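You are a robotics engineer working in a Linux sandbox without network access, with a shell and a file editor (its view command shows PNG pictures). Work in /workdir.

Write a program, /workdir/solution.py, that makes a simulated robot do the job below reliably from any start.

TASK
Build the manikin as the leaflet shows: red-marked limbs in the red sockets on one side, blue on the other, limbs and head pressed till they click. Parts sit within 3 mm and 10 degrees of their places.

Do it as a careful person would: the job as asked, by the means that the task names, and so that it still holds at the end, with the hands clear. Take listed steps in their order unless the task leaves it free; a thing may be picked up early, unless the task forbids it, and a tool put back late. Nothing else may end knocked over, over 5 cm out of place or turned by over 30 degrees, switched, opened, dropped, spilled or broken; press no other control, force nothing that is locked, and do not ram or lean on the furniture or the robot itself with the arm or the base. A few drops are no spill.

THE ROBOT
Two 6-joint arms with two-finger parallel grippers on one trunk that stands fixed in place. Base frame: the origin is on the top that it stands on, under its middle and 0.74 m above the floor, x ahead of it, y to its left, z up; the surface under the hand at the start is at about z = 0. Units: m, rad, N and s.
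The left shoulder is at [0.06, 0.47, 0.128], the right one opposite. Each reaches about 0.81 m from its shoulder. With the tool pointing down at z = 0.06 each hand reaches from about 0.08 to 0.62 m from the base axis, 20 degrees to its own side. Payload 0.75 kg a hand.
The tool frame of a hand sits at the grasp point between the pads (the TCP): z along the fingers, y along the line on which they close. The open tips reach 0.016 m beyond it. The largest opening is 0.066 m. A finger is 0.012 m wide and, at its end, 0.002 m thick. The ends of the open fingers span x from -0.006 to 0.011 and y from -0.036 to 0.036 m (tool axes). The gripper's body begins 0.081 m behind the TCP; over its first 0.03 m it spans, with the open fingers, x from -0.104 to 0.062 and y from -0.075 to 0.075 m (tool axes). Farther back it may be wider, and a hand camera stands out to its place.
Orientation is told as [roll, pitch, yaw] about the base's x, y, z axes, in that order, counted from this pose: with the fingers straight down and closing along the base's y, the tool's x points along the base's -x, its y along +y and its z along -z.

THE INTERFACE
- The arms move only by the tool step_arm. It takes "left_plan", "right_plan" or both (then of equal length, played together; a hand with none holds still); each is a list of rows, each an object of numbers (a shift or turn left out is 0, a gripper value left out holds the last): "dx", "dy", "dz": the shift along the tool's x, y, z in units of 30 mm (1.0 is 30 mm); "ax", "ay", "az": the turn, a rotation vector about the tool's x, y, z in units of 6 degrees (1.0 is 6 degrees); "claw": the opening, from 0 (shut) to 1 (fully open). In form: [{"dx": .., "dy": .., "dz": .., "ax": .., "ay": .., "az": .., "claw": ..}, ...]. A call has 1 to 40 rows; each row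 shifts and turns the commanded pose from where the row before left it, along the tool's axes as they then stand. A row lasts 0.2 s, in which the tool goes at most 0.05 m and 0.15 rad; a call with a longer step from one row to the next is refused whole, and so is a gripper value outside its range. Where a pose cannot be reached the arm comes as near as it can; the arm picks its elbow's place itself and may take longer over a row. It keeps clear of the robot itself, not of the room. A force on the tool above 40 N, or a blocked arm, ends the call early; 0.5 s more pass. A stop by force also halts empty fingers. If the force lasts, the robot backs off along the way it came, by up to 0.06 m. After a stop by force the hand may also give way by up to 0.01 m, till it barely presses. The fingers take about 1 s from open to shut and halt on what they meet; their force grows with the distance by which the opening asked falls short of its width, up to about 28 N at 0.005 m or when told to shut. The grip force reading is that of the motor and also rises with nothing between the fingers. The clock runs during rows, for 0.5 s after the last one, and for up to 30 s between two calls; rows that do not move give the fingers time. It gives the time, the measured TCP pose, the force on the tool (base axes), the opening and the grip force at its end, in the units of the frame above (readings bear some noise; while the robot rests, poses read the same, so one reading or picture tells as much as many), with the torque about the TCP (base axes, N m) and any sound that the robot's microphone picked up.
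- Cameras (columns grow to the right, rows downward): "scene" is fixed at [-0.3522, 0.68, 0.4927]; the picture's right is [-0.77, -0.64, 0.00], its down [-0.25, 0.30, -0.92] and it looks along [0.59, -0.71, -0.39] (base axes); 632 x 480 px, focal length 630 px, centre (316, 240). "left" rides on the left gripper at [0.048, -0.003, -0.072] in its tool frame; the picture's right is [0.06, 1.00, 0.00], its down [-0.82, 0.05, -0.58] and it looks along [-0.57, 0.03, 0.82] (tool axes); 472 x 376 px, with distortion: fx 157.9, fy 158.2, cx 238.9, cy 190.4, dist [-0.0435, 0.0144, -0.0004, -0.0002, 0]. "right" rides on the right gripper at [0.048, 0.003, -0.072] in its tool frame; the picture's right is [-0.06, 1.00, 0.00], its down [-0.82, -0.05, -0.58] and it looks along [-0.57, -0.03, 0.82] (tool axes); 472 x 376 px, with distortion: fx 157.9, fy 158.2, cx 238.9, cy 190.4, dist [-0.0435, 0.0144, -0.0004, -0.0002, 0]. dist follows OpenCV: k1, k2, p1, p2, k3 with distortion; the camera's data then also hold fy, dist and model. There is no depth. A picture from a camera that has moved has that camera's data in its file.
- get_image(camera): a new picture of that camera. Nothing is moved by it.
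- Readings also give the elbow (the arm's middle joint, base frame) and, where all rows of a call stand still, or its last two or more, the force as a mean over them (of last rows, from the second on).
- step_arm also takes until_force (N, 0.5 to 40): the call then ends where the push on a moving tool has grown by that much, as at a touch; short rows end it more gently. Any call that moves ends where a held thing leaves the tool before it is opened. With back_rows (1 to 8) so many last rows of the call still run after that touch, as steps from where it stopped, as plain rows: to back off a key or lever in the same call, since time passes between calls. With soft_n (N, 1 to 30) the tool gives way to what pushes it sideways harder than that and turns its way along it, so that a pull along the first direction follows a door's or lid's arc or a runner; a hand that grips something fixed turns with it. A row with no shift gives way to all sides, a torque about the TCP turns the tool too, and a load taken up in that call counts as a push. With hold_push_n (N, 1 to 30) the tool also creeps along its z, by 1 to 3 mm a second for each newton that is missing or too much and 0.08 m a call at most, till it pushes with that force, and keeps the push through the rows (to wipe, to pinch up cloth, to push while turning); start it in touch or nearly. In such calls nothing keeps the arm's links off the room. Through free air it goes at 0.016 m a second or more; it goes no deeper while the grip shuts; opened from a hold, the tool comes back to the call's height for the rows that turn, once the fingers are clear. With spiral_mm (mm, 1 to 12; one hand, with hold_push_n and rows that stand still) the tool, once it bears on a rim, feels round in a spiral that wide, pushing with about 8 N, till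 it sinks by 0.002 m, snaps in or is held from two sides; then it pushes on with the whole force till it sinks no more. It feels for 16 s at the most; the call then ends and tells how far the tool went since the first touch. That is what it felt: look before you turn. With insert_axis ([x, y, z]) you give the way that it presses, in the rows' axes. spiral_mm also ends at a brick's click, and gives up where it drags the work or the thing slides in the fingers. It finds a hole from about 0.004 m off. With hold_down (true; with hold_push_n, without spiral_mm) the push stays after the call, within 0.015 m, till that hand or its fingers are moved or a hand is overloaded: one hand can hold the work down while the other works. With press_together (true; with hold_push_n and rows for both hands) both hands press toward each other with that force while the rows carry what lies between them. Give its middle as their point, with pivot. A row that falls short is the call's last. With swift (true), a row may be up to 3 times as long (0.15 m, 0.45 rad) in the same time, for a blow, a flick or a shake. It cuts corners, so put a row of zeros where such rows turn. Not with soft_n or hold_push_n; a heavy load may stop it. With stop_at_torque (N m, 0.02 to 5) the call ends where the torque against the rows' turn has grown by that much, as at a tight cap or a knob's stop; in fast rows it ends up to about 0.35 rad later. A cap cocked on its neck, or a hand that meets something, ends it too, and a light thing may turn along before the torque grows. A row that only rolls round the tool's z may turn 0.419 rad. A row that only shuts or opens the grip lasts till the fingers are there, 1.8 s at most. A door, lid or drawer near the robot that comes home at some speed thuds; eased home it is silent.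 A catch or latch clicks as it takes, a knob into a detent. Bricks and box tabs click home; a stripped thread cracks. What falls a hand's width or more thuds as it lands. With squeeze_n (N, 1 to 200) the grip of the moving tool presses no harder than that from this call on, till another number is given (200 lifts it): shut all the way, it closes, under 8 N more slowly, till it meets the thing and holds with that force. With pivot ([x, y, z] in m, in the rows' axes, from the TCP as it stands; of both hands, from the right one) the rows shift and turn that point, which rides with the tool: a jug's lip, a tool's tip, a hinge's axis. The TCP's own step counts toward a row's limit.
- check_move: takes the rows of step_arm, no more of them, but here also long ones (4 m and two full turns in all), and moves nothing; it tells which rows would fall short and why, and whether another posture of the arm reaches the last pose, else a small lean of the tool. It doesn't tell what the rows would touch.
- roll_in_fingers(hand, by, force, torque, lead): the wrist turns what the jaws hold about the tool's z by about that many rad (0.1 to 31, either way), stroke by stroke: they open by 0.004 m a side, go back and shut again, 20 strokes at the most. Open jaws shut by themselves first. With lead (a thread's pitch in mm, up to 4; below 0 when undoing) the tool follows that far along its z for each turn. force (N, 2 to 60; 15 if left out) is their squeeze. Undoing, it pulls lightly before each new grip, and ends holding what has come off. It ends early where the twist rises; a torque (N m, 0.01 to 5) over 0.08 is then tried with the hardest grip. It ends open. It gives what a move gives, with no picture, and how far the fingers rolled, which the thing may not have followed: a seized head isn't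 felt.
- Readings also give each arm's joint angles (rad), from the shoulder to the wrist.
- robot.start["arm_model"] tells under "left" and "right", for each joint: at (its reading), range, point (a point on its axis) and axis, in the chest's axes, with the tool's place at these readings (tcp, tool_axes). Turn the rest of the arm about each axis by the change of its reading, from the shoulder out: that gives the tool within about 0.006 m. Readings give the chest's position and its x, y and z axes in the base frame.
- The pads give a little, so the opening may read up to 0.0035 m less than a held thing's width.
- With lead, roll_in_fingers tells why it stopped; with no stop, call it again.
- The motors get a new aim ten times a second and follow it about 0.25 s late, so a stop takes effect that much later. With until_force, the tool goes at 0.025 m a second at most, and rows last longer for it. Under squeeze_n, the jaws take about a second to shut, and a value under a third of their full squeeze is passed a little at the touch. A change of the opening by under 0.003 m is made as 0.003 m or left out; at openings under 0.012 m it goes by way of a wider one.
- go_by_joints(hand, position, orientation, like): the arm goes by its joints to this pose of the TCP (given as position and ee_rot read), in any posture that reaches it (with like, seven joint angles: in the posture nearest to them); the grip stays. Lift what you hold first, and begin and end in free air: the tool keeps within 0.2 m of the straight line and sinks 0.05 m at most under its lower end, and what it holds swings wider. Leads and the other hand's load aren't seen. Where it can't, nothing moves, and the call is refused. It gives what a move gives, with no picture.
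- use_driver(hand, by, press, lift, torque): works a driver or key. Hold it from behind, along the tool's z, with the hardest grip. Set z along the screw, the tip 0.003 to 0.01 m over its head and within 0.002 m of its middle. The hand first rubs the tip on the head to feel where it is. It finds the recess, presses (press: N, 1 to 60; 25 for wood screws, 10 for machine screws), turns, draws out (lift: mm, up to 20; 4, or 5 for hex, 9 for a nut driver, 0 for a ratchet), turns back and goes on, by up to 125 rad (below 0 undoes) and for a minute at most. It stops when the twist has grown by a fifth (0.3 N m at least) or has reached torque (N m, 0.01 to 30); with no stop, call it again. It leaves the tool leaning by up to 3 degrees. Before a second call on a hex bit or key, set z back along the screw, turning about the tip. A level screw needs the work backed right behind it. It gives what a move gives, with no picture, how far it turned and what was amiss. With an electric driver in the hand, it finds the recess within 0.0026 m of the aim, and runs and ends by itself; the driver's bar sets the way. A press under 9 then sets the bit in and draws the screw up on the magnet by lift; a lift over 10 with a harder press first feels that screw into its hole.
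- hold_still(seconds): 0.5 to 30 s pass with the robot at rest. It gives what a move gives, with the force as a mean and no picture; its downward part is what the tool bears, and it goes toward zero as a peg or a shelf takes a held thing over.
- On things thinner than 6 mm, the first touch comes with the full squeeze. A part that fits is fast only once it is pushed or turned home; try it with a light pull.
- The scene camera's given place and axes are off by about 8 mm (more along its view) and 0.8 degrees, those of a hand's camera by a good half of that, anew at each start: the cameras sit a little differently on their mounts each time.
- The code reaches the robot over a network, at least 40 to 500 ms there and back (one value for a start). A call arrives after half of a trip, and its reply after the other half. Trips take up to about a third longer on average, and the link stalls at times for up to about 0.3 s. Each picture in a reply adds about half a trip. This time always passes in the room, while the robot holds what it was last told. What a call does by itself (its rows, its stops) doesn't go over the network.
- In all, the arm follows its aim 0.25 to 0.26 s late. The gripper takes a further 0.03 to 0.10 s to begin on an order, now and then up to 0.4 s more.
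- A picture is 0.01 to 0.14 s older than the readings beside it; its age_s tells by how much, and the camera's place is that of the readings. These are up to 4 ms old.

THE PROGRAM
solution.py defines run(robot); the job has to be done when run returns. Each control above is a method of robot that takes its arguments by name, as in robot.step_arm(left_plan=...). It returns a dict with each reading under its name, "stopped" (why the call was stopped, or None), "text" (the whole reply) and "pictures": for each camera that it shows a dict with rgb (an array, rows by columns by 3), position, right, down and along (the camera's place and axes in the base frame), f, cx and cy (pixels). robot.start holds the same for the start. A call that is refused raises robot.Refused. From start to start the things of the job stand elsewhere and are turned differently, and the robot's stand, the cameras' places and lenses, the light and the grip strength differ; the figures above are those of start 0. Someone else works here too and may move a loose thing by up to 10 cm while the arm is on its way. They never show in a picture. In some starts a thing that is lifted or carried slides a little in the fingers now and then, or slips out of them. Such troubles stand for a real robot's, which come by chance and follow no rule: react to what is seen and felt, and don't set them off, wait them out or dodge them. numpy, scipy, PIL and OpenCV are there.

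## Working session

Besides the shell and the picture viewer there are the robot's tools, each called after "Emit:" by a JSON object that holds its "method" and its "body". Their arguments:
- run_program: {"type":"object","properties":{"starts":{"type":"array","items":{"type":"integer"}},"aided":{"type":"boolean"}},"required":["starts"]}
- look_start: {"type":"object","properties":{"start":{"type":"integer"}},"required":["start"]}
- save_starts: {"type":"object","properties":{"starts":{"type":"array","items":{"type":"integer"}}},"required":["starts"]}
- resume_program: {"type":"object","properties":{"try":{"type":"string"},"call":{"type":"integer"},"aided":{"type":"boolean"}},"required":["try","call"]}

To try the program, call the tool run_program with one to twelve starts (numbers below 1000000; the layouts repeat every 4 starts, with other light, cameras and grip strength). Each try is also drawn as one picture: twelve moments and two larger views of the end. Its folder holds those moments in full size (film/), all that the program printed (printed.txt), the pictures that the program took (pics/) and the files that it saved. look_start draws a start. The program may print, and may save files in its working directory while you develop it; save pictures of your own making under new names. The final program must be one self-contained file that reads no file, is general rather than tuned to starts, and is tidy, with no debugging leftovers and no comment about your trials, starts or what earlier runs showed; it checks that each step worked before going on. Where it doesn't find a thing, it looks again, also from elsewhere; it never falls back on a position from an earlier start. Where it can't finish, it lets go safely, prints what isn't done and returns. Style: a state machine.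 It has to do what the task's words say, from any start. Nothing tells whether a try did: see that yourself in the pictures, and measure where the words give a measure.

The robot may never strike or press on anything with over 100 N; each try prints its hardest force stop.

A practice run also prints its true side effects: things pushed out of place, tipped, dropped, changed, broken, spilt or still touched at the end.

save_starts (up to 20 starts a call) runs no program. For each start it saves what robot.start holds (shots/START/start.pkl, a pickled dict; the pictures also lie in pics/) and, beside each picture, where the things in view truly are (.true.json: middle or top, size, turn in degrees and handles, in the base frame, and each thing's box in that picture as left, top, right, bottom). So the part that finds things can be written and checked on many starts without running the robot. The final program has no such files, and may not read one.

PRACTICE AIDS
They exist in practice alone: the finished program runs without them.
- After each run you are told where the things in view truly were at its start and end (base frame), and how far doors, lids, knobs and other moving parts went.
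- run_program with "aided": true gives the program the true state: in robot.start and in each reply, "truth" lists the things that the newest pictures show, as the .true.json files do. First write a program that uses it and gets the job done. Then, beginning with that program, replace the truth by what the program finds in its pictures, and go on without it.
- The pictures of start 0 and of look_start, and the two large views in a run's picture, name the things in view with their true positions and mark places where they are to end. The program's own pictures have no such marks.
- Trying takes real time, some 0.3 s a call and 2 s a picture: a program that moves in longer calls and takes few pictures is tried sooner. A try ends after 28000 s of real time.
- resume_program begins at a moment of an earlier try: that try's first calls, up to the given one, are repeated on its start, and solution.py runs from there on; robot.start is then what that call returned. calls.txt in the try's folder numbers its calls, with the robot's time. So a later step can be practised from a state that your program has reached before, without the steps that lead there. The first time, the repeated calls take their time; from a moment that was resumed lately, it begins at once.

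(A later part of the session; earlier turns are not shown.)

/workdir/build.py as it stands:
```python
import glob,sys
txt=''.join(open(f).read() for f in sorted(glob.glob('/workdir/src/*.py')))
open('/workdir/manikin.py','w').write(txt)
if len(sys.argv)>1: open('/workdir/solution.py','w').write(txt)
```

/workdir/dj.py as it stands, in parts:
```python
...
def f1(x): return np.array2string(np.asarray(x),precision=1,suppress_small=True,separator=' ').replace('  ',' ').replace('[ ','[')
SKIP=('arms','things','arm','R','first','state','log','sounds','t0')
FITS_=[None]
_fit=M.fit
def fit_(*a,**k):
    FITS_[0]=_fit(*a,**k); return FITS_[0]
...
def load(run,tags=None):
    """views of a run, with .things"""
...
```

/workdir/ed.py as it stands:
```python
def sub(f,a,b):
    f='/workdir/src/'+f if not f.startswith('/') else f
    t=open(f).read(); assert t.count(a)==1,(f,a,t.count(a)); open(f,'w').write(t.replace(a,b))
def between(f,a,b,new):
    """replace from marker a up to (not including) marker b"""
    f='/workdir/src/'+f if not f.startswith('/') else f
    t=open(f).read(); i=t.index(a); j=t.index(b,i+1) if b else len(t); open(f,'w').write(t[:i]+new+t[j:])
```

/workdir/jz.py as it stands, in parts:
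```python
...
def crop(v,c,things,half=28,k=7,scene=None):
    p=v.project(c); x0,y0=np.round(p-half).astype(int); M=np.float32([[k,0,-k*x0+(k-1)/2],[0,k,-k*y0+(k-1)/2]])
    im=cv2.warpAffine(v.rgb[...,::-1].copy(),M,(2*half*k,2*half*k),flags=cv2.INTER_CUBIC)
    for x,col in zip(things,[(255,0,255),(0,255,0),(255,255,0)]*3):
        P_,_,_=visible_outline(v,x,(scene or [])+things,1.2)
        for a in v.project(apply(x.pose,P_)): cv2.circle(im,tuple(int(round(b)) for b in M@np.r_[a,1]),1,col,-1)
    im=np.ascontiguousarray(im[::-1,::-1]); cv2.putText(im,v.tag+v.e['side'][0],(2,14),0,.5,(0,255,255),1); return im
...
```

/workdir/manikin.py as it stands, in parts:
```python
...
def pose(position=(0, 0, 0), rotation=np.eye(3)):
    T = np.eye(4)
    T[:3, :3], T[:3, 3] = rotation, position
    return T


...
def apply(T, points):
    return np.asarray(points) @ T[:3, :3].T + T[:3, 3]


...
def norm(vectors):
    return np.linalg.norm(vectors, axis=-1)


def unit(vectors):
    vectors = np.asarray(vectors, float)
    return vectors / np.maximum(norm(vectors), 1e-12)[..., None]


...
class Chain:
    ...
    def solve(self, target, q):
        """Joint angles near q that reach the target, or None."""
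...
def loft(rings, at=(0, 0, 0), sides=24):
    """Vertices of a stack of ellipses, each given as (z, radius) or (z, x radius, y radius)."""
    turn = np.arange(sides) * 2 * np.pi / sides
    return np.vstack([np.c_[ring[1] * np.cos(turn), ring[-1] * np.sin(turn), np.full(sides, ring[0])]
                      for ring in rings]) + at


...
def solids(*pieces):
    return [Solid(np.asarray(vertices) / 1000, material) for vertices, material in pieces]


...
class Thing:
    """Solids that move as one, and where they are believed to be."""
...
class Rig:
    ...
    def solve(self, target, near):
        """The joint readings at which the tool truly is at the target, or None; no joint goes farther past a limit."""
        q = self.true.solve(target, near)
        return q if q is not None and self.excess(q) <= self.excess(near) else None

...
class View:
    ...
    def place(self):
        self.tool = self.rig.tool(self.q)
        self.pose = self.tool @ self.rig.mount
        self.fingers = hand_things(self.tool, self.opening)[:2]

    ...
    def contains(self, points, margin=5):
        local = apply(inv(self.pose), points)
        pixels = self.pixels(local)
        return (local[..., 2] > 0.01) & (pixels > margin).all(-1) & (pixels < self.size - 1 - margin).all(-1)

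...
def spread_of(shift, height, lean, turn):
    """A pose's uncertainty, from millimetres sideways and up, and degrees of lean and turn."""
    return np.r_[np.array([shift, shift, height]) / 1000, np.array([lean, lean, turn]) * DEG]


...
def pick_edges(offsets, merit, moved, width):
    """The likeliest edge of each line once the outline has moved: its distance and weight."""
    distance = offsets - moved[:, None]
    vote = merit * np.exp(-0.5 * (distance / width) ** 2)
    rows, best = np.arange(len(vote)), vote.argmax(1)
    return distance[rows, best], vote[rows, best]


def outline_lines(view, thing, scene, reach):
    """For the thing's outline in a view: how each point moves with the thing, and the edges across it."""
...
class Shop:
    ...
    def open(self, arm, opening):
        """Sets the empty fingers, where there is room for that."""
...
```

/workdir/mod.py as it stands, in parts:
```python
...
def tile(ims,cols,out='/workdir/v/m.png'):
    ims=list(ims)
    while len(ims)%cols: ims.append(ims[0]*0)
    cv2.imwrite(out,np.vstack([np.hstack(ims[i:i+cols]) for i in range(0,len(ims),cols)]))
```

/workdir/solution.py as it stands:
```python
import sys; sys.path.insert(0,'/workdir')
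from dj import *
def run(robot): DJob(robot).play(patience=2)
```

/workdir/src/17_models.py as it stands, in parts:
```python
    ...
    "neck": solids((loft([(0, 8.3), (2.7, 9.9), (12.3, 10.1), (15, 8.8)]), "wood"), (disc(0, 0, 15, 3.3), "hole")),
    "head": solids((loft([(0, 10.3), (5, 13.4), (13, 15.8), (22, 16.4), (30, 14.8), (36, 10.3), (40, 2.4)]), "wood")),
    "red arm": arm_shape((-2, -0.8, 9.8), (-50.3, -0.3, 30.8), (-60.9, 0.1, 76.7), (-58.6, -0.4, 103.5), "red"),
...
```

```bash
cd /workdir && for s in 0 1 4 5 6; do echo "== $s"; grep -E "^#[0-9]+ (take|carry|align|insert|press|release|check|push) head|fit head" runs/022_start$s/out.txt | sed -E 's/ real[0-9]+//; s/ t[0-9]+ / /; s/yaw -?[0-9]+ //' | cut -c1-130 | head -$([ $s = 0 ] && echo 45 || echo 16); done
```

```text
== 0
   fit head 526 0.44/53 [-0.9 -0.7 1.  0.1 0.1 -0.1] vs truth [-0.5 0.3 1.5] tilt 0.2/0
   fit head 526,528 0.46/129 [-0.1 -0.1 0.1 0.1 0.1 0. ] vs truth [-0.6 0.1 1.6] tilt 0.3/0
#531 take head w51.3 
   fit head 536 0.41/77 [-0.1 -0.1 0.6 0.2 -0.1 0.4] vs truth [-1. -0.2 2.3] tilt 1.4/1
#536 carry head w30.6 
#543 align head w30.6 
   fit head 545,548,552 0.33/142 [0.  0.1 -2.3 1.1 0.8 0. ] vs truth [0.7 -1.3 4.1] tilt 1.3/0
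#552 insert head w30.6 off [0.3 -0.6 19.  1.2 0.5 -0.1]
   fit head 557,558 0.31/101 [-0.2 0.1 1.5 -0.1 0.2 -0.1] vs truth [-0.7 -1.1 1.4] tilt 0.5/2
   fit head 563,564 0.33/92 [-0.4 0.4 0.5 0.2 0.1 -0. ] vs truth [-0.8 -1.2 2.2] tilt 0.4/1
   fit head 569,570 0.34/86 [0.2 0.3 0.3 -0.5 -0.7 0.3] vs truth [-1.3 -0.1 3.2] tilt 2.3/3
#571 insert head w30.6 off [-1.9 1.1 22.9 -2.4 -0.8 -0.2]
   fit head 578,579 0.35/93 [0.2 -0.1 -0.1 -0.1 -0.2 0. ] vs truth [-1. -0.4 3.1] tilt 0.4/2
   fit head 584,585 0.34/95 [-0.2 -0.2 0.4 -0.2 0.  0. ] vs truth [-0.4 -0.5 2.1] tilt 0.7/2
   fit head 591,592 0.35/86 [0.2 0.3 -0.2 0.1 -0.3 0.2] vs truth [-0.7 -0.9 2.8] tilt 1.8/2
#593 insert head w30.6 off [0.  1.8 22.7 -1.6 -1.  0.2]
   fit head 600,601 0.36/91 [-0.  0.2 -0.2 0.1 -0.  0. ] vs truth [-0.9 -0.4 2.3] tilt 0.2/1
   fit head 606,607 0.34/90 [-0.3 -0.3 0.3 -0.2 0.2 0. ] vs truth [-1.1 -0.9 2.5] tilt 0.1/1
   fit head 616,617 0.35/85 [0.2 -0.3 0.1 -0.5 -0.3 0.2] vs truth [-0.5 -0.4 3. ] tilt 1.8/2
#618 align head w30.6 
   fit head 620,623,626 0.37/161 [0.3 -0. -0.7 0.9 0.8 -0.8] vs truth [-0.2 0.  1.1] tilt 0.9/3
#626 insert head w30.6 off [2.2 0.2 22.3 0.7 0.6 -0.2]
   fit head 629,630 0.37/111 [-0.3 -0.2 -0.1 0.1 0.3 -0. ] vs truth [-0.1 -0.7 1.6] tilt 0.2/3
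   fit head 638,639 0.36/110 [-0.2 0.2 -0.9 0.9 0.2 0. ] vs truth [-0.7 -1.7 1.8] tilt 1.0/5
#640 insert head w30.6 off [-0.  2.1 22.1 -1. -0.3 -0.2]
   fit head 647,648 0.35/114 [0.2 -0.2 0.5 -0.2 0.1 -0. ] vs truth [-0.7 -1.5 1.4] tilt 0.3/5
   fit head 659,660 0.36/112 [0.1 0.2 -0.4 0.9 0.3 -0.3] vs truth [-0.4 -1.4 2.3] tilt 0.9/6
#661 insert head w30.6 off [-2.  0.2 25.1 -1.4 -0. -0.5]
   fit head 668,669 0.36/119 [-0.2 -0.2 0.3 -0.1 0.3 -0. ] vs truth [0.1 -1.4 2.3] tilt 0.3/6
   fit head 671,672 0.36/117 [0.2 -0.1 0.4 -0.  0. -0. ] vs truth [-0.4 -2.  2. ] tilt 0.2/6
   fit head 683,684 0.37/115 [-0.7 0.5 -0.8 0.6 0. -0.2] vs truth [-0.5 -1.3 1.3] tilt 1.2/6
#685 align head w30.6 
   fit head 687,690,693 0.36/165 [1.1 -0.6 1.5 -1.7 -1.  0.7] vs truth [-0.7 -0.  0.9] tilt 2.4/6
#693 insert head w30.6 off [0.6 -0.1 23.9 -2.1 -1.  0.5]
   fit head 698,699 0.35/105 [-0.  0.4 -0.6 0.2 -0.1 0. ] vs truth [-1. -0.7 2.5] tilt 0.2/3
   fit head 704,705 0.35/105 [-0.4 0.  0.4 -0.  0.1 -0. ] vs truth [-0.2 -1.6 2.3] tilt 0.6/3
   fit head 716,717 0.35/106 [0.  0.6 0.1 0. -0.6 0.1] vs truth [-0.5 -1.  2.2] tilt 2.2/3
#718 insert head w30.6 off [-0.5 0.3 25. -2.5 -0.7 -0.4]
   fit head 725,726 0.37/105 [-0. -0.3 0.1 -0.2 0.  0. ] vs truth [-1. -0.3 1.6] tilt 0.7/2
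   fit head 735,736 0.36/103 [0.4 0.2 -1.2 -0. -0.1 0.2] vs truth [-1.1 -0.7 1.9] tilt 1.9/3
#737 insert head w30.6 off [0.7 3.2 23.4 -1.9 -0.1 0.7]
   fit head 742,743 0.37/109 [-0.4 -0.6 0.4 -0.4 0.3 -0. ] vs truth [-0. -1.1 2. ] tilt 0.6/5
   fit head 748,749 0.37/109 [-0.2 -0.1 0.1 -0.1 0.1 -0. ] vs truth [-0.2 -1.1 1.8] tilt 0.4/5
   fit head 755,756 0.34/102 [0.1 1.1 0.3 0.4 0.1 0. ] vs truth [-0.6 -0.  2. ] tilt 1.0/1
#756 press head w30.6 off [0. -0.7 9.1 -1. -0.1 0.3]
== 1
   fit head 565 0.00/50 [-0. -0. 0. 0. -0. 0.] vs truth [-97.5 17.8  0.5] tilt 0.0/0
   fit head 655 0.47/51 [-1.1 0.5 0.5 0.1 -0.1 0. ] vs truth [-0.4 -1.3 1. ] tilt 0.1/0
   fit head 655,657 0.47/123 [-0. -0.1 -0.1 0.2 0. -0.2] vs truth [-0.4 -1.5 0.9] tilt 0.3/0
#660 take head w51.0 
   fit head 665 0.41/74 [-1.2 -0. -0.4 0.  0.2 -0.1] vs truth [-0.1 -1.6 0.9] tilt 1.9/2
#665 carry head w30.6 
#671 align head w30.6 
   fit head 673,676,680 0.27/148 [1. -0.5 -2.2 4.6 -0. -0.1] vs truth [0.3 -1.5 3. ] tilt 4.2/0
#680 insert head w30.6 off [1.1 -1.7 19.8 4. -1.2 0.5]
   fit head 687,688 0.30/102 [-0.2 0.6 1.5 0.2 0.3 0. ] vs truth [-1.4 -2. -0.2] tilt 0.3/5
   fit head 693,694 0.28/100 [-0.  0.4 0.2 0.2 0.1 0. ] vs truth [-0.2 -2.7 1.4] tilt 0.5/5
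   fit head 702,703 0.31/102 [-0.4 0.4 1.3 -0.4 -0.2 -0. ] vs truth [-0.9 -1.  2. ] tilt 1.8/7
#704 insert head w30.6 off [-2.3 3.3 25.1 -2.4 -0.5 -0.1]
   fit head 708,709 0.31/103 [0. -0.1 -0.4 0. -0.  0. ] vs truth [-1.8 -1.5 2.1] tilt 0.0/5
   fit head 714,715 0.31/100 [0.2 0.1 -0.3 -1. -0.6 -0.2] vs truth [-1.6 -1.2 1.7] tilt 1.9/5
#715 press head w30.6 off [0.3 0.2 6.6 -1.9 -0.2 -0.6]
== 4
   fit head 554 0.45/53 [-0.5 0.1 1.3 0.1 0.  0.1] vs truth [0.4 1. 1.9] tilt 0.1/0
   fit head 554,556 0.46/131 [-0. -0.5 -0.2 0.2 0.1 0.2] vs truth [0.4 0.4 1.7] tilt 0.3/0
#557 take head w51.2 
   fit head 562 0.39/79 [-0.4 -0.3 -0.4 -0.4 -0.7 -0.1] vs truth [0.2 0.3 1.8] tilt 1.5/1
#562 carry head w30.5 
#569 align head w30.5 
   fit head 571,574,577 0.35/150 [0.9 2.2 -0.2 3.2 -0.1 11.1] vs truth [-0.1 0.  1.8] tilt 3.8/1
#577 insert head w30.5 off [-0.2 1.1 17.1 3.8 0.1 11. ]
   fit head 584,585 0.35/105 [0. -0.3 0. -0.2 -0.2 0. ] vs truth [-0.3 -0.3 1.9] tilt 0.4/3
   fit head 587,588 0.33/108 [0. -0.1 0. -0.1 -0.2 0. ] vs truth [-0.5 -0.3 2.1] tilt 0.5/4
   fit head 599,600 0.34/108 [-0.5 -0.4 -0.1 0.2 -0.8 -0.1] vs truth [-0.3 -0.4 2.3] tilt 1.8/4
#601 insert head w30.5 off [-3.  2.4 21.6 -1. -1.5 -0. ]
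   fit head 607,608 0.32/113 [0.1 0.2 0.2 0.1 -0.  0. ] vs truth [-0.4 -1.1 1.7] tilt 0.1/4
   fit head 613,614 0.33/106 [0.4 0.1 0.2 0.1 -0.1 0.1] vs truth [-0.2 -0.7 1.7] tilt 0.3/4
   fit head 625,626 0.33/106 [0.3 0.5 -0.2 1. -0.6 0.1] vs truth [-0.5 -0.6 1.6] tilt 1.3/4
#627 insert head w30.5 off [-0.8 0.1 23.8 -0.9 -1.5 0. ]
== 5
   fit head 469 0.47/56 [0.4 0.4 0.6 -0.1 -0.1 0.2] vs truth [1.3 -1.9 1. ] tilt 0.1/0
   fit head 469,471 0.49/137 [-0.2 0. -0.1 0. -0.2 0.1] vs truth [1. -1.9 0.9] tilt 0.3/0
#475 take head w50.9 
   fit head 480 0.43/79 [2.5 -3.2 0.5 0.7 -1.4 0.6] vs truth [0.5 -1.5 0.9] tilt 1.9/1
#480 carry head w30.5 
#486 align head w30.5 
   fit head 488,492,495 0.31/154 [-0.2 0.2 -2.  2.6 0.6 -0.4] vs truth [0.7 -0.7 2.2] tilt 2.4/2
#495 insert head w30.5 off [0. -0.4 19.2 1.1 -2.1 -0.3]
   fit head 500,501 0.33/107 [-0.6 -0.1 1.1 -0.1 0.3 0. ] vs truth [0.4 -0.7 1.4] tilt 0.1/4
   fit head 503,504 0.33/109 [-0.3 0.1 0.5 -0.1 0.1 -0. ] vs truth [0.3 -0.9 2. ] tilt 0.2/4
   fit head 509,510 0.35/103 [1.1 0.3 -0.8 -1. -1.3 0.6] vs truth [0.2 -0.5 2. ] tilt 3.1/5
#511 insert head w30.7 off [2.3 1.2 28.2 -3.1 1.6 0.6]
   fit head 515,516 0.32/107 [-0.7 -0.3 0.2 -0.2 0.4 0. ] vs truth [-0.3 -0.7 1.7] tilt 0.5/3
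   fit head 521,522 0.32/107 [-0.2 -0.4 0.2 -0.2 0.1 0. ] vs truth [0.3 -0.5 1.5] tilt 0.3/4
   fit head 529,530 0.32/104 [0.5 -0.2 -0.6 -0.7 -0.7 0.2] vs truth [0.2 -0.8 1.1] tilt 2.1/4
#531 insert head w30.5 off [-0.1 -1.6 22. -1.7 1.5 0.2]
== 6
   fit head 456 0.46/53 [-0.3 0.6 1.2 -0. -0.3 0. ] vs truth [-1.3 0.9 1.6] tilt 0.3/0
   fit head 456,458 0.46/125 [-0.3 -0.2 -0.1 0.  0.  0. ] vs truth [-1.5 0.6 1.5] tilt 0.2/0
#460 take head w51.1 
   fit head 465 0.38/75 [-0.3 0.1 0.5 -0.8 -0.4 11.1] vs truth [-0.9 0.4 0.8] tilt 1.5/0
#465 carry head w30.6 
#471 align head w30.2 
   fit head 473,476,480 0.31/147 [-2.2 -2.3 0.5 -3.  2.8 0.5] vs truth [1.3 0.9 -1.4] tilt 4.0/2
#480 insert head w30.2 off [2.4 1.8 21.4 1.6 -3.7 0.2]
   fit head 486,487 0.30/107 [1.4 0.5 -0.6 0.1 -1.  0.1] vs truth [-0.2 -0.2 0.4] tilt 1.3/5
   fit head 498,499 0.31/101 [1. -0.5 -0.9 -0.9 -2.3 0.1] vs truth [0.2 0.4 0.1] tilt 2.8/4
#500 insert head w30.2 off [3.9 3.1 30.3 -0.4 3.2 -0.1]
   fit head 507,508 0.31/104 [-0.3 0.5 0.4 0.2 0. -0. ] vs truth [0.1 0.7 -0.6] tilt 0.2/4
   fit head 513,514 0.29/103 [0.5 -0.3 0.3 -0.1 -0.4 0.1] vs truth [0.  1.1 -0.3] tilt 0.5/3
   fit head 525,526 0.32/102 [-1.  0.4 -0.1 0.3 0.1 -0. ] vs truth [-0.6 0.4 -0.2] tilt 1.7/5
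#527 insert head w30.0 off [4.1 1.9 28.5 -2.3 1.2 -0.4]
   fit head 533,534 0.29/102 [0.7 0.  0.1 -0. -0.3 0. ] vs truth [0.2 1.3 0.1] tilt 0.3/2
```

```bash
cd /workdir && export OMP_NUM_THREADS=1 && cat > hz.py <<'EOF'
from jz import *
ims=[]
for run,tags in (('022_start1',(673,676,680)),('022_start4',(571,574,577)),('022_start6',(476,480))):
    V=load(run,tags)
    for t in tags:
        v=V[t]; A=v.things['head']; ims.append(crop(v,apply(A.pose,(0,0,.012)),[A,v.things['stand']],half=42,k=5))
tile(ims,4)
EOF
python hz.py
```

```text
(no output)
```

View /workdir/v/m.png

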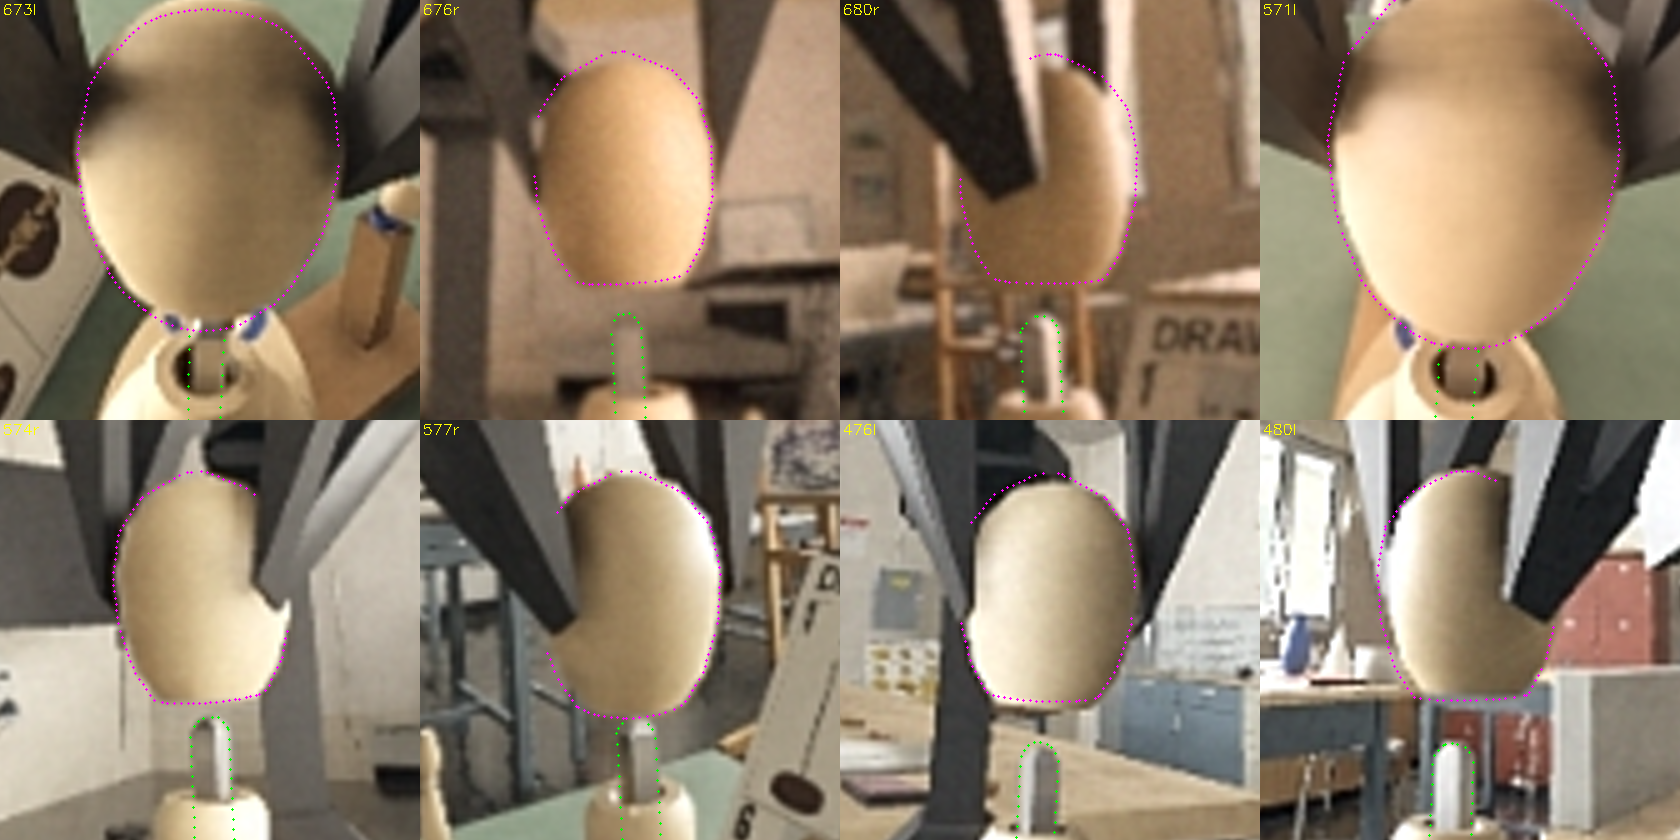

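```bash
cd /workdir && export OMP_NUM_THREADS=1 && cat > hp.py <<'EOF'
# regress the head's profile from views with known upright pose
from jz import *
sets=[]
for s in (0,1,4,5,6):
    run='022_start%d'%s; V=load(run)
    G={}
    for t,v in V.items():
        e=v.e; tr=e['truth'].get('head')
        if not tr or tr['tilt']>1: continue
        A=v.things['head']; c=apply(A.pose,A.middle)
        if norm(c-tr['centre'])>.008 or norm(c-v.pose[:3,3])>.17 or not v.contains(c[None],25)[0]: continue
        key='table' if tr['centre'][2]<.03 else 'seated' if abs(tr['centre'][2]-.3045)<.001 else 'held%s'%(tr['centre'],)
        G.setdefault(key,[]).append(v)
    for k,vs in G.items():
        if len(vs)>=2: sets.append((s,k,vs[::1+len(vs)//10]))
    size=tr and tr.get('size')
print(size,[(s,k[:6],len(vs)) for s,k,vs in sets])
pickle.dump(sets,open('/tmp/hs.pkl','wb'))
EOF
python hp.py
```

```text
[0.032, 0.032, 0.04] [(0, 'table', 5), (0, 'held[0', 2), (0, 'held[0', 6), (1, 'table', 2), (4, 'table', 5), (4, 'held[0', 3), (4, 'held[0', 2), (4, 'held[0', 2), (4, 'held[0', 2), (4, 'held[0', 2), (4, 'held[0', 2), (4, 'held[0', 6), (4, 'seated', 8), (5, 'table', 2), (5, 'held[0', 2), (6, 'table', 6), (6, 'held[0', 2), (6, 'seated', 7)]
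```

```bash
cd /workdir && export OMP_NUM_THREADS=1 && cat > hp2.py <<'EOF'
from jz import *
sets=pickle.load(open('/tmp/hs.pkl','rb'))
Z=np.array([0,4,9,15,22,28,33,37,39.3]); R=np.interp(Z,[0,5,13,22,30,36,40],[10.3,13.4,15.8,16.4,14.8,10.3,2.4])
def shape(Z,R): return solids((loft(list(zip(Z,R))),'wood'))
S=[]
for s,k,vs in sets:
    if len(vs)<3: continue
    T=vs[-1].things['head'].pose; T=pose(apply(T,(0,0,.02))-UP*.02)
    S.append([s,k,vs,T])
for it in range(8):
    sh=shape(Z,R); A=[];B=[];W=[];n=len(Z)+1; sc=[]
    for j,e in enumerate(S):
        s,k,vs,T=e; scene=[x for nn,x in vs[-1].things.items() if nn!='head']
        th=Thing('head',sh,T); f=fit([(th,spread_of(1,1,.3,.01),np.array([0,0,.02]))],vs,scene,(1.5,1))[0]; e[3]=f.pose; th=th.at(f.pose); sc.append(f.score)
        for v in vs:
            L=outline_lines(v,th,scene+[th],6)
            if not L: continue
            p,slope,off,mer=L; d,w=pick_edges(off,mer,np.zeros(len(p)),1.2); loc=apply(inv(th.pose),p)*1000
            rad=unit(loc*(1,1,0))@th.pose[:3,:3].T; J=np.zeros((len(p),n+3*len(S)))
            for i in range(len(Z)): J[:,i]=np.interp(loc[:,2],Z,np.eye(len(Z))[i])*(slope*rad).sum(1)/1000
            J[:,n-1]=np.interp(loc[:,2],Z[-3:],[0,.5,1])*slope[:,2]/1000
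            J[:,n+3*j:n+3*j+3]=slope/1000; A.append(J);B.append(d);W.append(w)
    A,B,W=map(np.concatenate,(A,B,W)); x=np.linalg.solve((A.T*W)@A+np.eye(A.shape[1])*2,A.T@(W*B))
    R=R+x[:n-1]; Z[-1]+=x[n-1]; Z[-2]+=x[n-1]/2
    print(it,'%.3f'%np.mean(sc),f1(Z),f1(R))
for s,k,vs,T in S: print(s,k[:5],f1(1000*(apply(T,(0,0,.02))-vs[-1].e['truth']['head']['centre'])))
EOF
python hp2.py
```

```text
0 0.379 [0.  4.  9. 15. 22. 28. 33. 37.1 39.5] [10.1 12.8 14.6 15.9 16.3 15.2 13.  9.  3.7]
1 0.393 [0.  4.  9. 15. 22. 28. 33. 37.1 39.6] [9.9 12.7 14.5 15.8 16.2 15.2 13.2 9.4 3.6]
2 0.394 [0.  4.  9. 15. 22. 28. 33. 37.2 39.7] [9.8 12.7 14.4 15.8 16.3 15.2 13.3 9.5 3.3]
3 0.393 [0.  4.  9. 15. 22. 28. 33. 37.3 39.9] [9.6 12.6 14.4 15.8 16.3 15.2 13.4 9.6 3. ]
4 0.394 [0.  4.  9. 15. 22. 28. 33. 37.4 40. ] [9.5 12.6 14.4 15.8 16.3 15.3 13.4 9.6 2.7]
5 0.395 [0.  4.  9. 15. 22. 28. 33. 37.4 40.1] [9.5 12.5 14.4 15.8 16.3 15.3 13.5 9.6 2.5]
6 0.397 [0.  4.  9. 15. 22. 28. 33. 37.5 40.2] [9.5 12.5 14.4 15.8 16.3 15.3 13.5 9.5 2.2]
7 0.396 [0.  4.  9. 15. 22. 28. 33. 37.5 40.3] [9.5 12.5 14.4 15.8 16.3 15.3 13.5 9.5 2. ]
0 table [-0.6 0.5 1.1]
0 held[ [-0.6 -0.4 1.7]
4 table [0.5 0.9 1.2]
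4 held[ [0. 0.3 1.3]
4 held[ [-0.5 0.6 1.9]
4 seate [0.4 0.1 1.9]
6 table [-1.3 1.1 0.6]
6 seate [0.9 0.8 -0.1]
```

```bash
cd /workdir && export OMP_NUM_THREADS=1 && python - <<'EOF'
from ed import *
sub('17_models.py','loft([(0, 10.3), (5, 13.4), (13, 15.8), (22, 16.4), (30, 14.8), (36, 10.3), (40, 2.4)]), "wood")),','loft([(0, 9.6), (4, 12.5), (9, 14.4), (15, 15.7), (22, 16.2), (28, 15.3), (33, 13.4), (37.3, 9.5), (40, 2.6)]),\n                    "wood")),')
EOF
python build.py; awk '/^#[0-9]+ take red arm/,/TROUBLE #786/' runs/022_start5/out.txt | sed -E 's/ real[0-9]+//' | cut -c1-170 | head -70
```

```text
#728 take red arm t1089 w36.5 
      #729 t1091 l {'squeeze_n': 4} F [-4.3, 0.5, 3.9] w 0.0192
    move #730 l [3. -0.4 0.7 0.2 -0.5 -0.2] F [0.2 -0.8 -6.5] w19.2 
      #731 t1095 l {'squeeze_n': 200} F [0.9, 0.4, -5.8] w 0.0182
    move #732 l [-1.7 -0.2 -0.4 -0.  0.1 -0.4] F [0. -0.6 -5.6] w18.2 
   rising red arm 0.14
   rising red holder -0.20
   fit red arm 733 0.26/165 [-2.1 -0.1 0.2 0.3 -2.8 -8. ] vs truth [-5.4 4.8 -1.1] yaw -3 tilt 2.9/3
   fit red holder 733 0.37/26 [0.7 2.4 0.1 -0. -0.  0. ] vs truth [-0.2 2.2 0.8] yaw 3 tilt 0.0/0
#733 carry red arm t1097 w18.2 
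#740 align red arm t1116 w18.2 
    move #741 l [-1.1 0.2 0.3 -0.2 -0.2 -0.1] F [1. -0.1 4.6] w18.2 
   fit red arm 742,746,749 0.29/293 [-0.2 0.2 -3.  4.1 3.9 1.9] vs truth [-1.4 0.  1.1] yaw -1 tilt 5.5/5
   fit stand 742,746,749 0.28/312 [-0.5 -0.1 0.4 -0. -0.  0.2] vs truth [-0.4 -0.2 2.3] yaw 0 tilt 0.0/0
   fit chest 742,746,749 0.27/237 [-0.1 -0.3 -0.1 -0.2 0.4 0.7] vs truth [0.1 -0.6 0.9] yaw 0 tilt 0.2/0
#749 insert red arm t1135 w18.2 off [-1.1 -0.8 20. -1.5 5.1 1.1]
    settle 1 [-0.4 -0.8 2.1 0.2 0.1 0.1]
    settle 1 [0.2 -0.6 0. -0.1 -0.2 0.1]
   fit red arm 752,753 0.25/216 [-0.2 -0.1 -0.2 -0.  0.2 0.1] vs truth [-2.4 -0.7 -2.1] yaw -0 tilt 0.1/2
   fit stand 752,753 0.33/151 [-0.1 0.1 0. -0. -0. -0.1] vs truth [-0.5 -0.1 2.3] yaw 0 tilt 0.0/0
   fit chest 752,753 0.28/142 [0.1 0.1 0.  0.1 0. -0. ] vs truth [0.2 -0.5 1. ] yaw 0 tilt 0.3/0
    settle 6 [0.6 0.9 1.7 -0.3 -0.2 0. ]
    move #760 l [-1.2 -0.7 -1.5 0.1 0.3 -0. ] F [1.9 -0.8 4.5] w18.2 
    move #761 l [-1.5 -1.7 2.5 -0.4 -0. -0.1] F [0.1 3.1 6.4] w18.2 
    move #762 l [-1.4 -1.9 5.9 -0.8 -0.3 -0.2] F [1. 1.3 7.4] w18.2 
   fit red arm 763,764 0.25/214 [-0.3 1.6 0.5 2.5 1.5 0.5] vs truth [-2.1 0.9 -2. ] yaw 1 tilt 2.3/1
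   fit stand 763,764 0.33/151 [0. -0.4 0.1 -0. -0. -0. ] vs truth [-0.5 -0.5 2.4] yaw 0 tilt 0.0/0
   fit chest 763,764 0.26/138 [-0.2 -0.3 -0.  0.2 0.1 0.7] vs truth [0.1 -0.9 0.9] yaw 1 tilt 0.5/0
#764 press red arm t1151 w18.2 off [-0.5 -1. 11. -0.5 1.8 -0.3]
    lean #765 4 [-0.3 -0.9 7.7 -1.1 -0.5 0.2] F [-1.7 4.2 10.1] M [-0.02, -0.07, 0.12] w18.2
    lean #766 7 [-0.4 -0.9 7.7 -1.2 -0.3 0.2] F [0.2 1.7 13. ] M [-0.34, -0.1, -0.03] w18.2
    lean #767 10 [-0.6 -0.6 6.8 -0.8 -0.7 -0. ] F [-2.4 4.3 16.3] M [-0.35, 0.01, -0.08] w18.2
    lean #768 13 [-0.2 -1.8 2.5 0. -0.6 -0.2] F [-0.7 2.2 18.5] M [-0.36, -0.01, -0.11] w18.2
    lean #769 13 [0. -1.1 3. -0.1 -0.2 -0. ] F [0.2 3.3 21.2] M [-0.27, -0.03, -0.27] w18.2
      #770 t1160 l  F [1.1, -2.1, 0.7] w 0.0065 stopped in row 3 (left hand): the held thing left the tool*
    lean #770 16 [-0. -0.8 -8.7 1.2 0.5 -0. ] F [1.1 -2.1 0.7] M [0.14, -0.12, 0.02] w6.5
   fit red arm 771,772 0.10/95 [3.4 -0.8 -0.5 -2.5 -9.7 -1.8] vs truth [0.8 -11.9 -14.3] yaw 20 tilt 8.1/38
   fit stand 771,772 0.32/183 [0. -0.1 -0.1 -0. -0. -0.1] vs truth [-0.5 -0.6 2.3] yaw 0 tilt 0.0/0
   fit chest 771,772 0.33/101 [-0.3 0.1 0.2 0.2 -0. -0.9] vs truth [-0.3 -0.9 1.1] yaw -0 tilt 0.7/0
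#772 release red arm t1160 w6.5 off [0.1 -1.6 -9.1 -0.7 3.  0.6]
    lean #773 0 [0. 0. 0. 0. 0. 0.] F [0.2 -1.1 -0.8] M [-0.01, -0.04, -0.01] w6.5
!!MOVED #774 blue arm [0.315, -0.005, 0.22] -68.0 0 -> [0.303, -0.007, 0.22] -80.0 0
      #775 t1166 l  F [4.9, -7.0, -0.8] w 0.0245 heard: thud, thud
    move #775 l [1.6 -0.  3.8 -0.7 -0.2 0.3] F [4.9 -7. -0.8] w24.5 
#775 check red arm t1166 w24.5 
   fit red arm 776,777 0.04/176 [-0.7 -0. -2.  0.1 -0.4 1.5] vs truth [188.8 -67.2 290.4] yaw 176 tilt 0.8/90
   fit stand 776,777 0.26/295 [0.7 0.6 -0.1 -0.  0. -1.2] vs truth [0.3 0. 2.3] yaw -1 tilt 0.0/0
   fit red arm 776,777,783,786 0.05/490 [0.9 -0.  4.7 -0.8 0.6 -4.1] vs truth [195.7 -64.4 296.7] yaw 169 tilt 0.5/90
   fit stand 776,777,783,786 0.25/504 [-0.  0.1 -0.1 -0.  0. -4.2] vs truth [0.2 0.1 2.1] yaw -5 tilt 0.0/0
TROUBLE #786 check red arm the red arm has not stayed in its place
```

```bash
cd /workdir && export OMP_NUM_THREADS=1 && cat > az.py <<'EOF'
from jz import *
ims=[]
for a in sys.argv[2:]:
    run,name,tags=a.split(':'); name=name.replace('_',' '); tags=[int(x) for x in tags.split(',')]; V=load(run,tags)
    for t in tags:
        v=V[t]; P_=PARTS[name]; A=v.things[name]; H=v.things[P_.host]; J=apply(H.pose,P_.place[:3,3])+UP*(.008 if P_.holder else P_.rise)
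        ims.append(crop(v,J,[A,H],half=30,k=6))
tile(ims,int(sys.argv[1]))
EOF
python az.py 5 022_start5:red_arm:742,746,749,752,753,763,764,771,772; awk '/^#[0-9]+ align red arm/,/TROUBLE #1063/' runs/022_start1/out.txt | grep -v "stops so far: [0-9], the hardest at 44 N$" | sed -E 's/ real[0-9]+//' | grep -v "fit stand" | cut -c1-150 | head -60
```

```text
#996 align red arm t1497 w18.3 
    move #997 l [-0.2 0.1 0.7 -0.2 0.1 -0.1] F [0.7 -0.5 4.7] w18.3 
   fit red arm 998,1003,1006 0.25/276 [-0.  0.2 -2.8 3.5 -0.4 -0.8] vs truth [-2.1 1.4 1.1] yaw 1 tilt 3.5/3
   fit chest 998,1003,1006 0.22/225 [0.4 -0.8 0.2 0.1 0.2 0.1] vs truth [-1.9 -0.5 1.5] yaw 0 tilt 0.9/1
#1006 insert red arm t1520 w18.3 off [-1.6 -0.7 20.1 1.5 2.9 -0.9]
    settle 1 [0.9 0.5 -1.1 0. -0.1 0.3]
    settle 1 [0.7 0.2 -0.3 0. -0.1 0.2]
   fit red arm 1009,1010 0.24/195 [-0.1 0.1 0.2 0.4 0.2 0.5] vs truth [-2.9 1.4 -2.7] yaw 1 tilt 1.2/1
   fit chest 1009,1010 0.26/131 [0.1 -0.1 -0.1 0.  0.  0. ] vs truth [-1.8 -0.6 1.4] yaw 0 tilt 0.9/1
    settle 2 [0.7 0.3 0.4 -0.1 -0.1 0.1]
    move #1013 l [1.5 1.4 0.1 -0. -0.1 0.3] F [0.3 0. 3.5] w18.3 
    move #1014 l [0.8 1.3 1.3 -0.1 0.2 0.2] F [-4.2 2.7 1.8] w18.3 
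    move #1015 l [1.9 1.  6.3 -0.6 -0.  0.2] F [0.4 0. 7.8] w18.3 
   fit red arm 1016,1017 0.24/187 [0. -0.1 2.2 1.1 0.1 -0.3] vs truth [-3.  0.8 1. ] yaw 1 tilt 1.2/2
   fit chest 1016,1017 0.27/135 [0.3 -0.4 -0.5 -0.1 -0.1 1. ] vs truth [-1.5 -0.9 0.9] yaw 0 tilt 0.8/0
#1017 withdraw red arm t1531 w18.3 
    move #1018 l [2.1 -0.4 -2.4 0.5 0.3 0.1] F [-0.6 -1.2 -5.7] w18.3 
#1018 insert red arm t1534 w18.3 off [0.5 4.1 19. -0.2 1.2 -1. ]
    settle 2 [0.7 -0.5 -1.  0.1 0.4 0.2]
    settle 4 [2.8 1.1 1.3 -0.2 -0.  0.8]
   fit red arm 1025,1026 0.25/182 [-0.  0.1 0.1 -0.1 0.2 -0. ] vs truth [-3.3 0.2 0.7] yaw 1 tilt 1.0/2
   fit chest 1025,1026 0.26/140 [0.1 -0.  0.  0.  0. -0.2] vs truth [-1.4 -0.9 0.9] yaw 1 tilt 0.8/0
    settle 4 [0.5 0.3 -1.8 0.1 0.5 0.2]
   fit red arm 1031,1032 0.23/189 [-0.2 -0.2 0.1 -0.3 0.3 0.1] vs truth [-3.  0.1 0.8] yaw 1 tilt 1.6/2
   fit chest 1031,1032 0.24/136 [0. -0. -0. -0. 0. 0.] vs truth [-1.3 -1.  0.9] yaw 1 tilt 0.8/0
    settle 5 [-0.1 -0.1 -0.7 0.1 -0.2 -0.1]
    move #1038 l [-0.2 0.7 1. -0.  0.1 0.1] F [2.9 -0.8 4.9] w18.3 
    move #1039 l [-0.1 0.4 4.7 -0.5 -0.2 0.2] F [0.3 0.9 6.6] w18.3 
    move #1040 l [-0.9 -0.  8.1 -1. -0.2 0. ] F [0.9 0. 9.1] w18.3 
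   fit red arm 1041,1042 0.25/188 [-0.  1.4 -2.7 1.3 -0.1 0.2] vs truth [-2.7 1.8 -1.8] yaw 1 tilt 0.7/2
   fit chest 1041,1042 0.25/136 [0. -0.1 -0.3 -0. -0.2 0.5] vs truth [-1.4 -1.  0.7] yaw 0 tilt 0.6/1
#1042 press red arm t1555 w18.3 off [-1.4 -0.1 10.5 0.2 0.3 -0.3]
    lean #1043 4 [-0.6 0.4 8.5 -1. -0.5 0.1] F [1.8 0.5 13.6] M [-0.04, -0.05, 0.08] w18.3
    lean #1044 7 [-1.2 0.7 7.2 -1. -0.3 -0. ] F [-1.1 -0.3 12.4] M [-0.24, -0.11, 0.14] w18.3
    lean #1045 10 [-0.7 1.  6.2 -0.7 -0.6 -0.1] F [-2.5 3.1 18.1] M [-0.09, 0.04, 0.11] w18.3
    lean #1046 13 [-0.8 0.6 2.3 -0. -0.7 -0.3] F [-1.1 5.6 19.4] M [-0.19, -0.08, -0.26] w18.3
    lean #1047 13 [-0.7 1.1 -8.6 1.3 0.1 -0.1] F [-0.4 0.3 11.5] M [-0.3, -0.16, 0.0] w9.6
   fit red arm 1048,1049 0.14/141 [0.3 -1. -0.1 -0.  5.9 -1.6] vs truth [-1.6 -14.5 -9.8] yaw 7 tilt 6.7/23
   fit chest 1048,1049 0.29/98 [-0.1 -0.1 -0.2 0.1 -0.1 0.6] vs truth [-0.6 -1.1 0.5] yaw -0 tilt 0.5/1
#1049 release red arm t1563 w9.6 off [-3.  0.4 -8.7 0.4 1.6 -0.9]
    lean #1050 0 [-0.8 -0.1 1.2 -0.  0.1 -0.2] F [1.5 -1. -4.6] M [-0.01, -0.08, 0.16] w9.6
    move #1052 l [-1.4 0.2 -0.1 0.2 0.1 -0.5] F [4.5 -5.8 0.6] w23.7 
#1052 check red arm t1569 w23.7 
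   fit red arm 1053,1054 0.03/157 [-0.3 0.  0.4 0. -0.2 1.5] vs truth [-100.4 -123.9 279.9] yaw -126 tilt 0.3/110
   fit red arm 1053,1054,1060,1063 0.05/379 [-0.7 0.3 -2.6 -0.1 0.4 1.2] vs truth [-99.5 -123.3 277. ] yaw -126 tilt 0.9/110
TROUBLE #1063 check red arm the red arm has not stayed in its place
```

View /workdir/v/m.png

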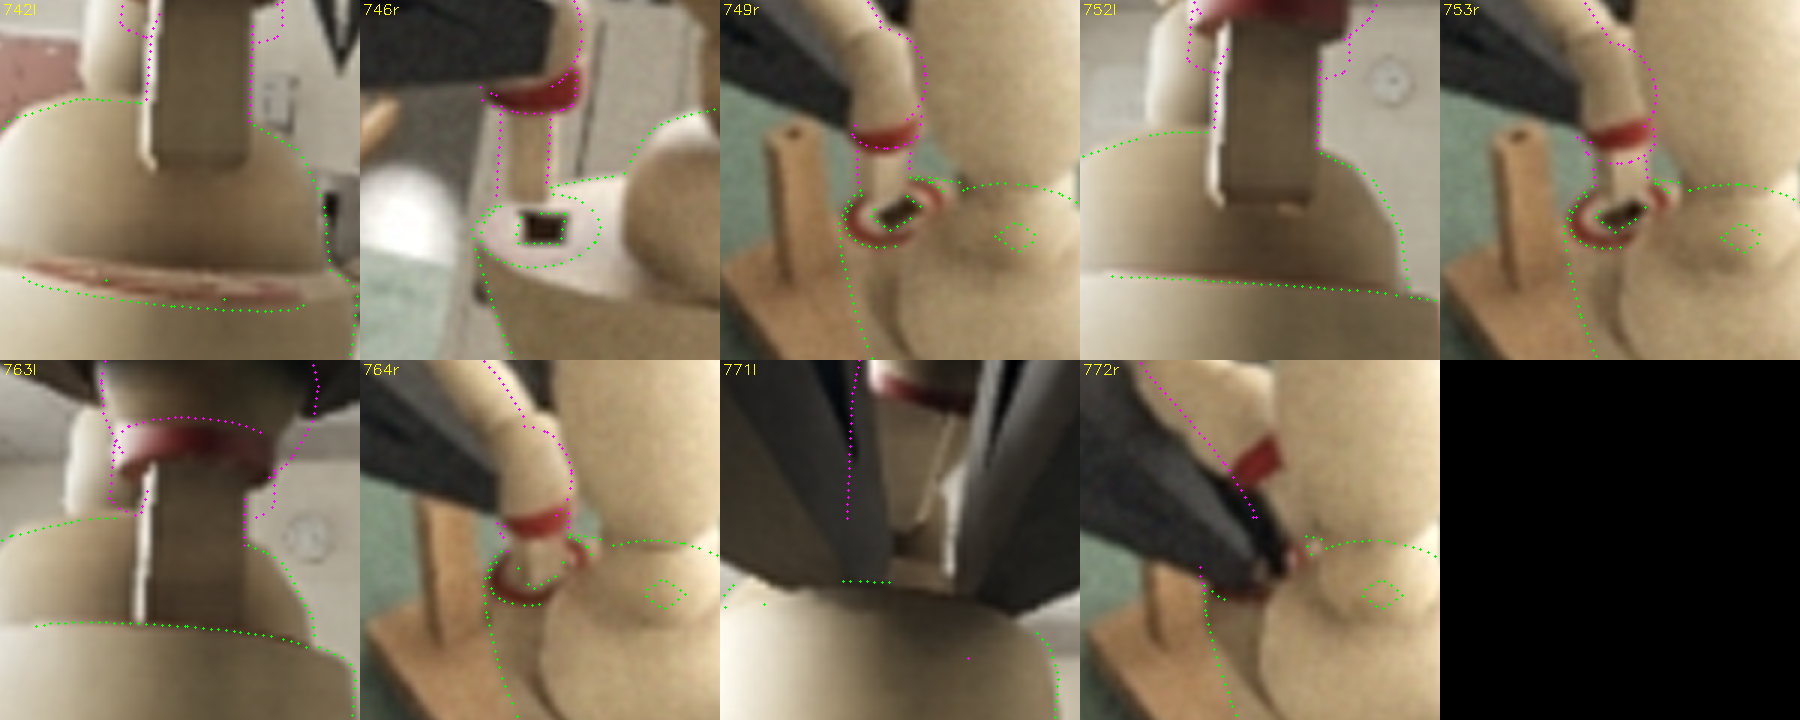

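```bash
cd /workdir && export OMP_NUM_THREADS=1 && cat > az2.py <<'EOF'
from jz import *
ims=[]
half,k=int(sys.argv[2]),int(sys.argv[3])
for a in sys.argv[4:]:
    run,name,tags=a.split(':'); name=name.replace('_',' '); tags=[int(x) for x in tags.split(',')]; V=load(run,tags)
    for t in tags:
        v=V[t]; P_=PARTS[name]; A=v.things[name]; H=v.things[P_.host]
        ims.append(crop(v,apply(A.pose,A.middle*.3),[A,H],half=half,k=k))
tile(ims,int(sys.argv[1]))
EOF
python az2.py 3 70 4 022_start5:red_arm:742,746,749 022_start1:red_arm:998,1003,1006
```

```text
(no output)
```

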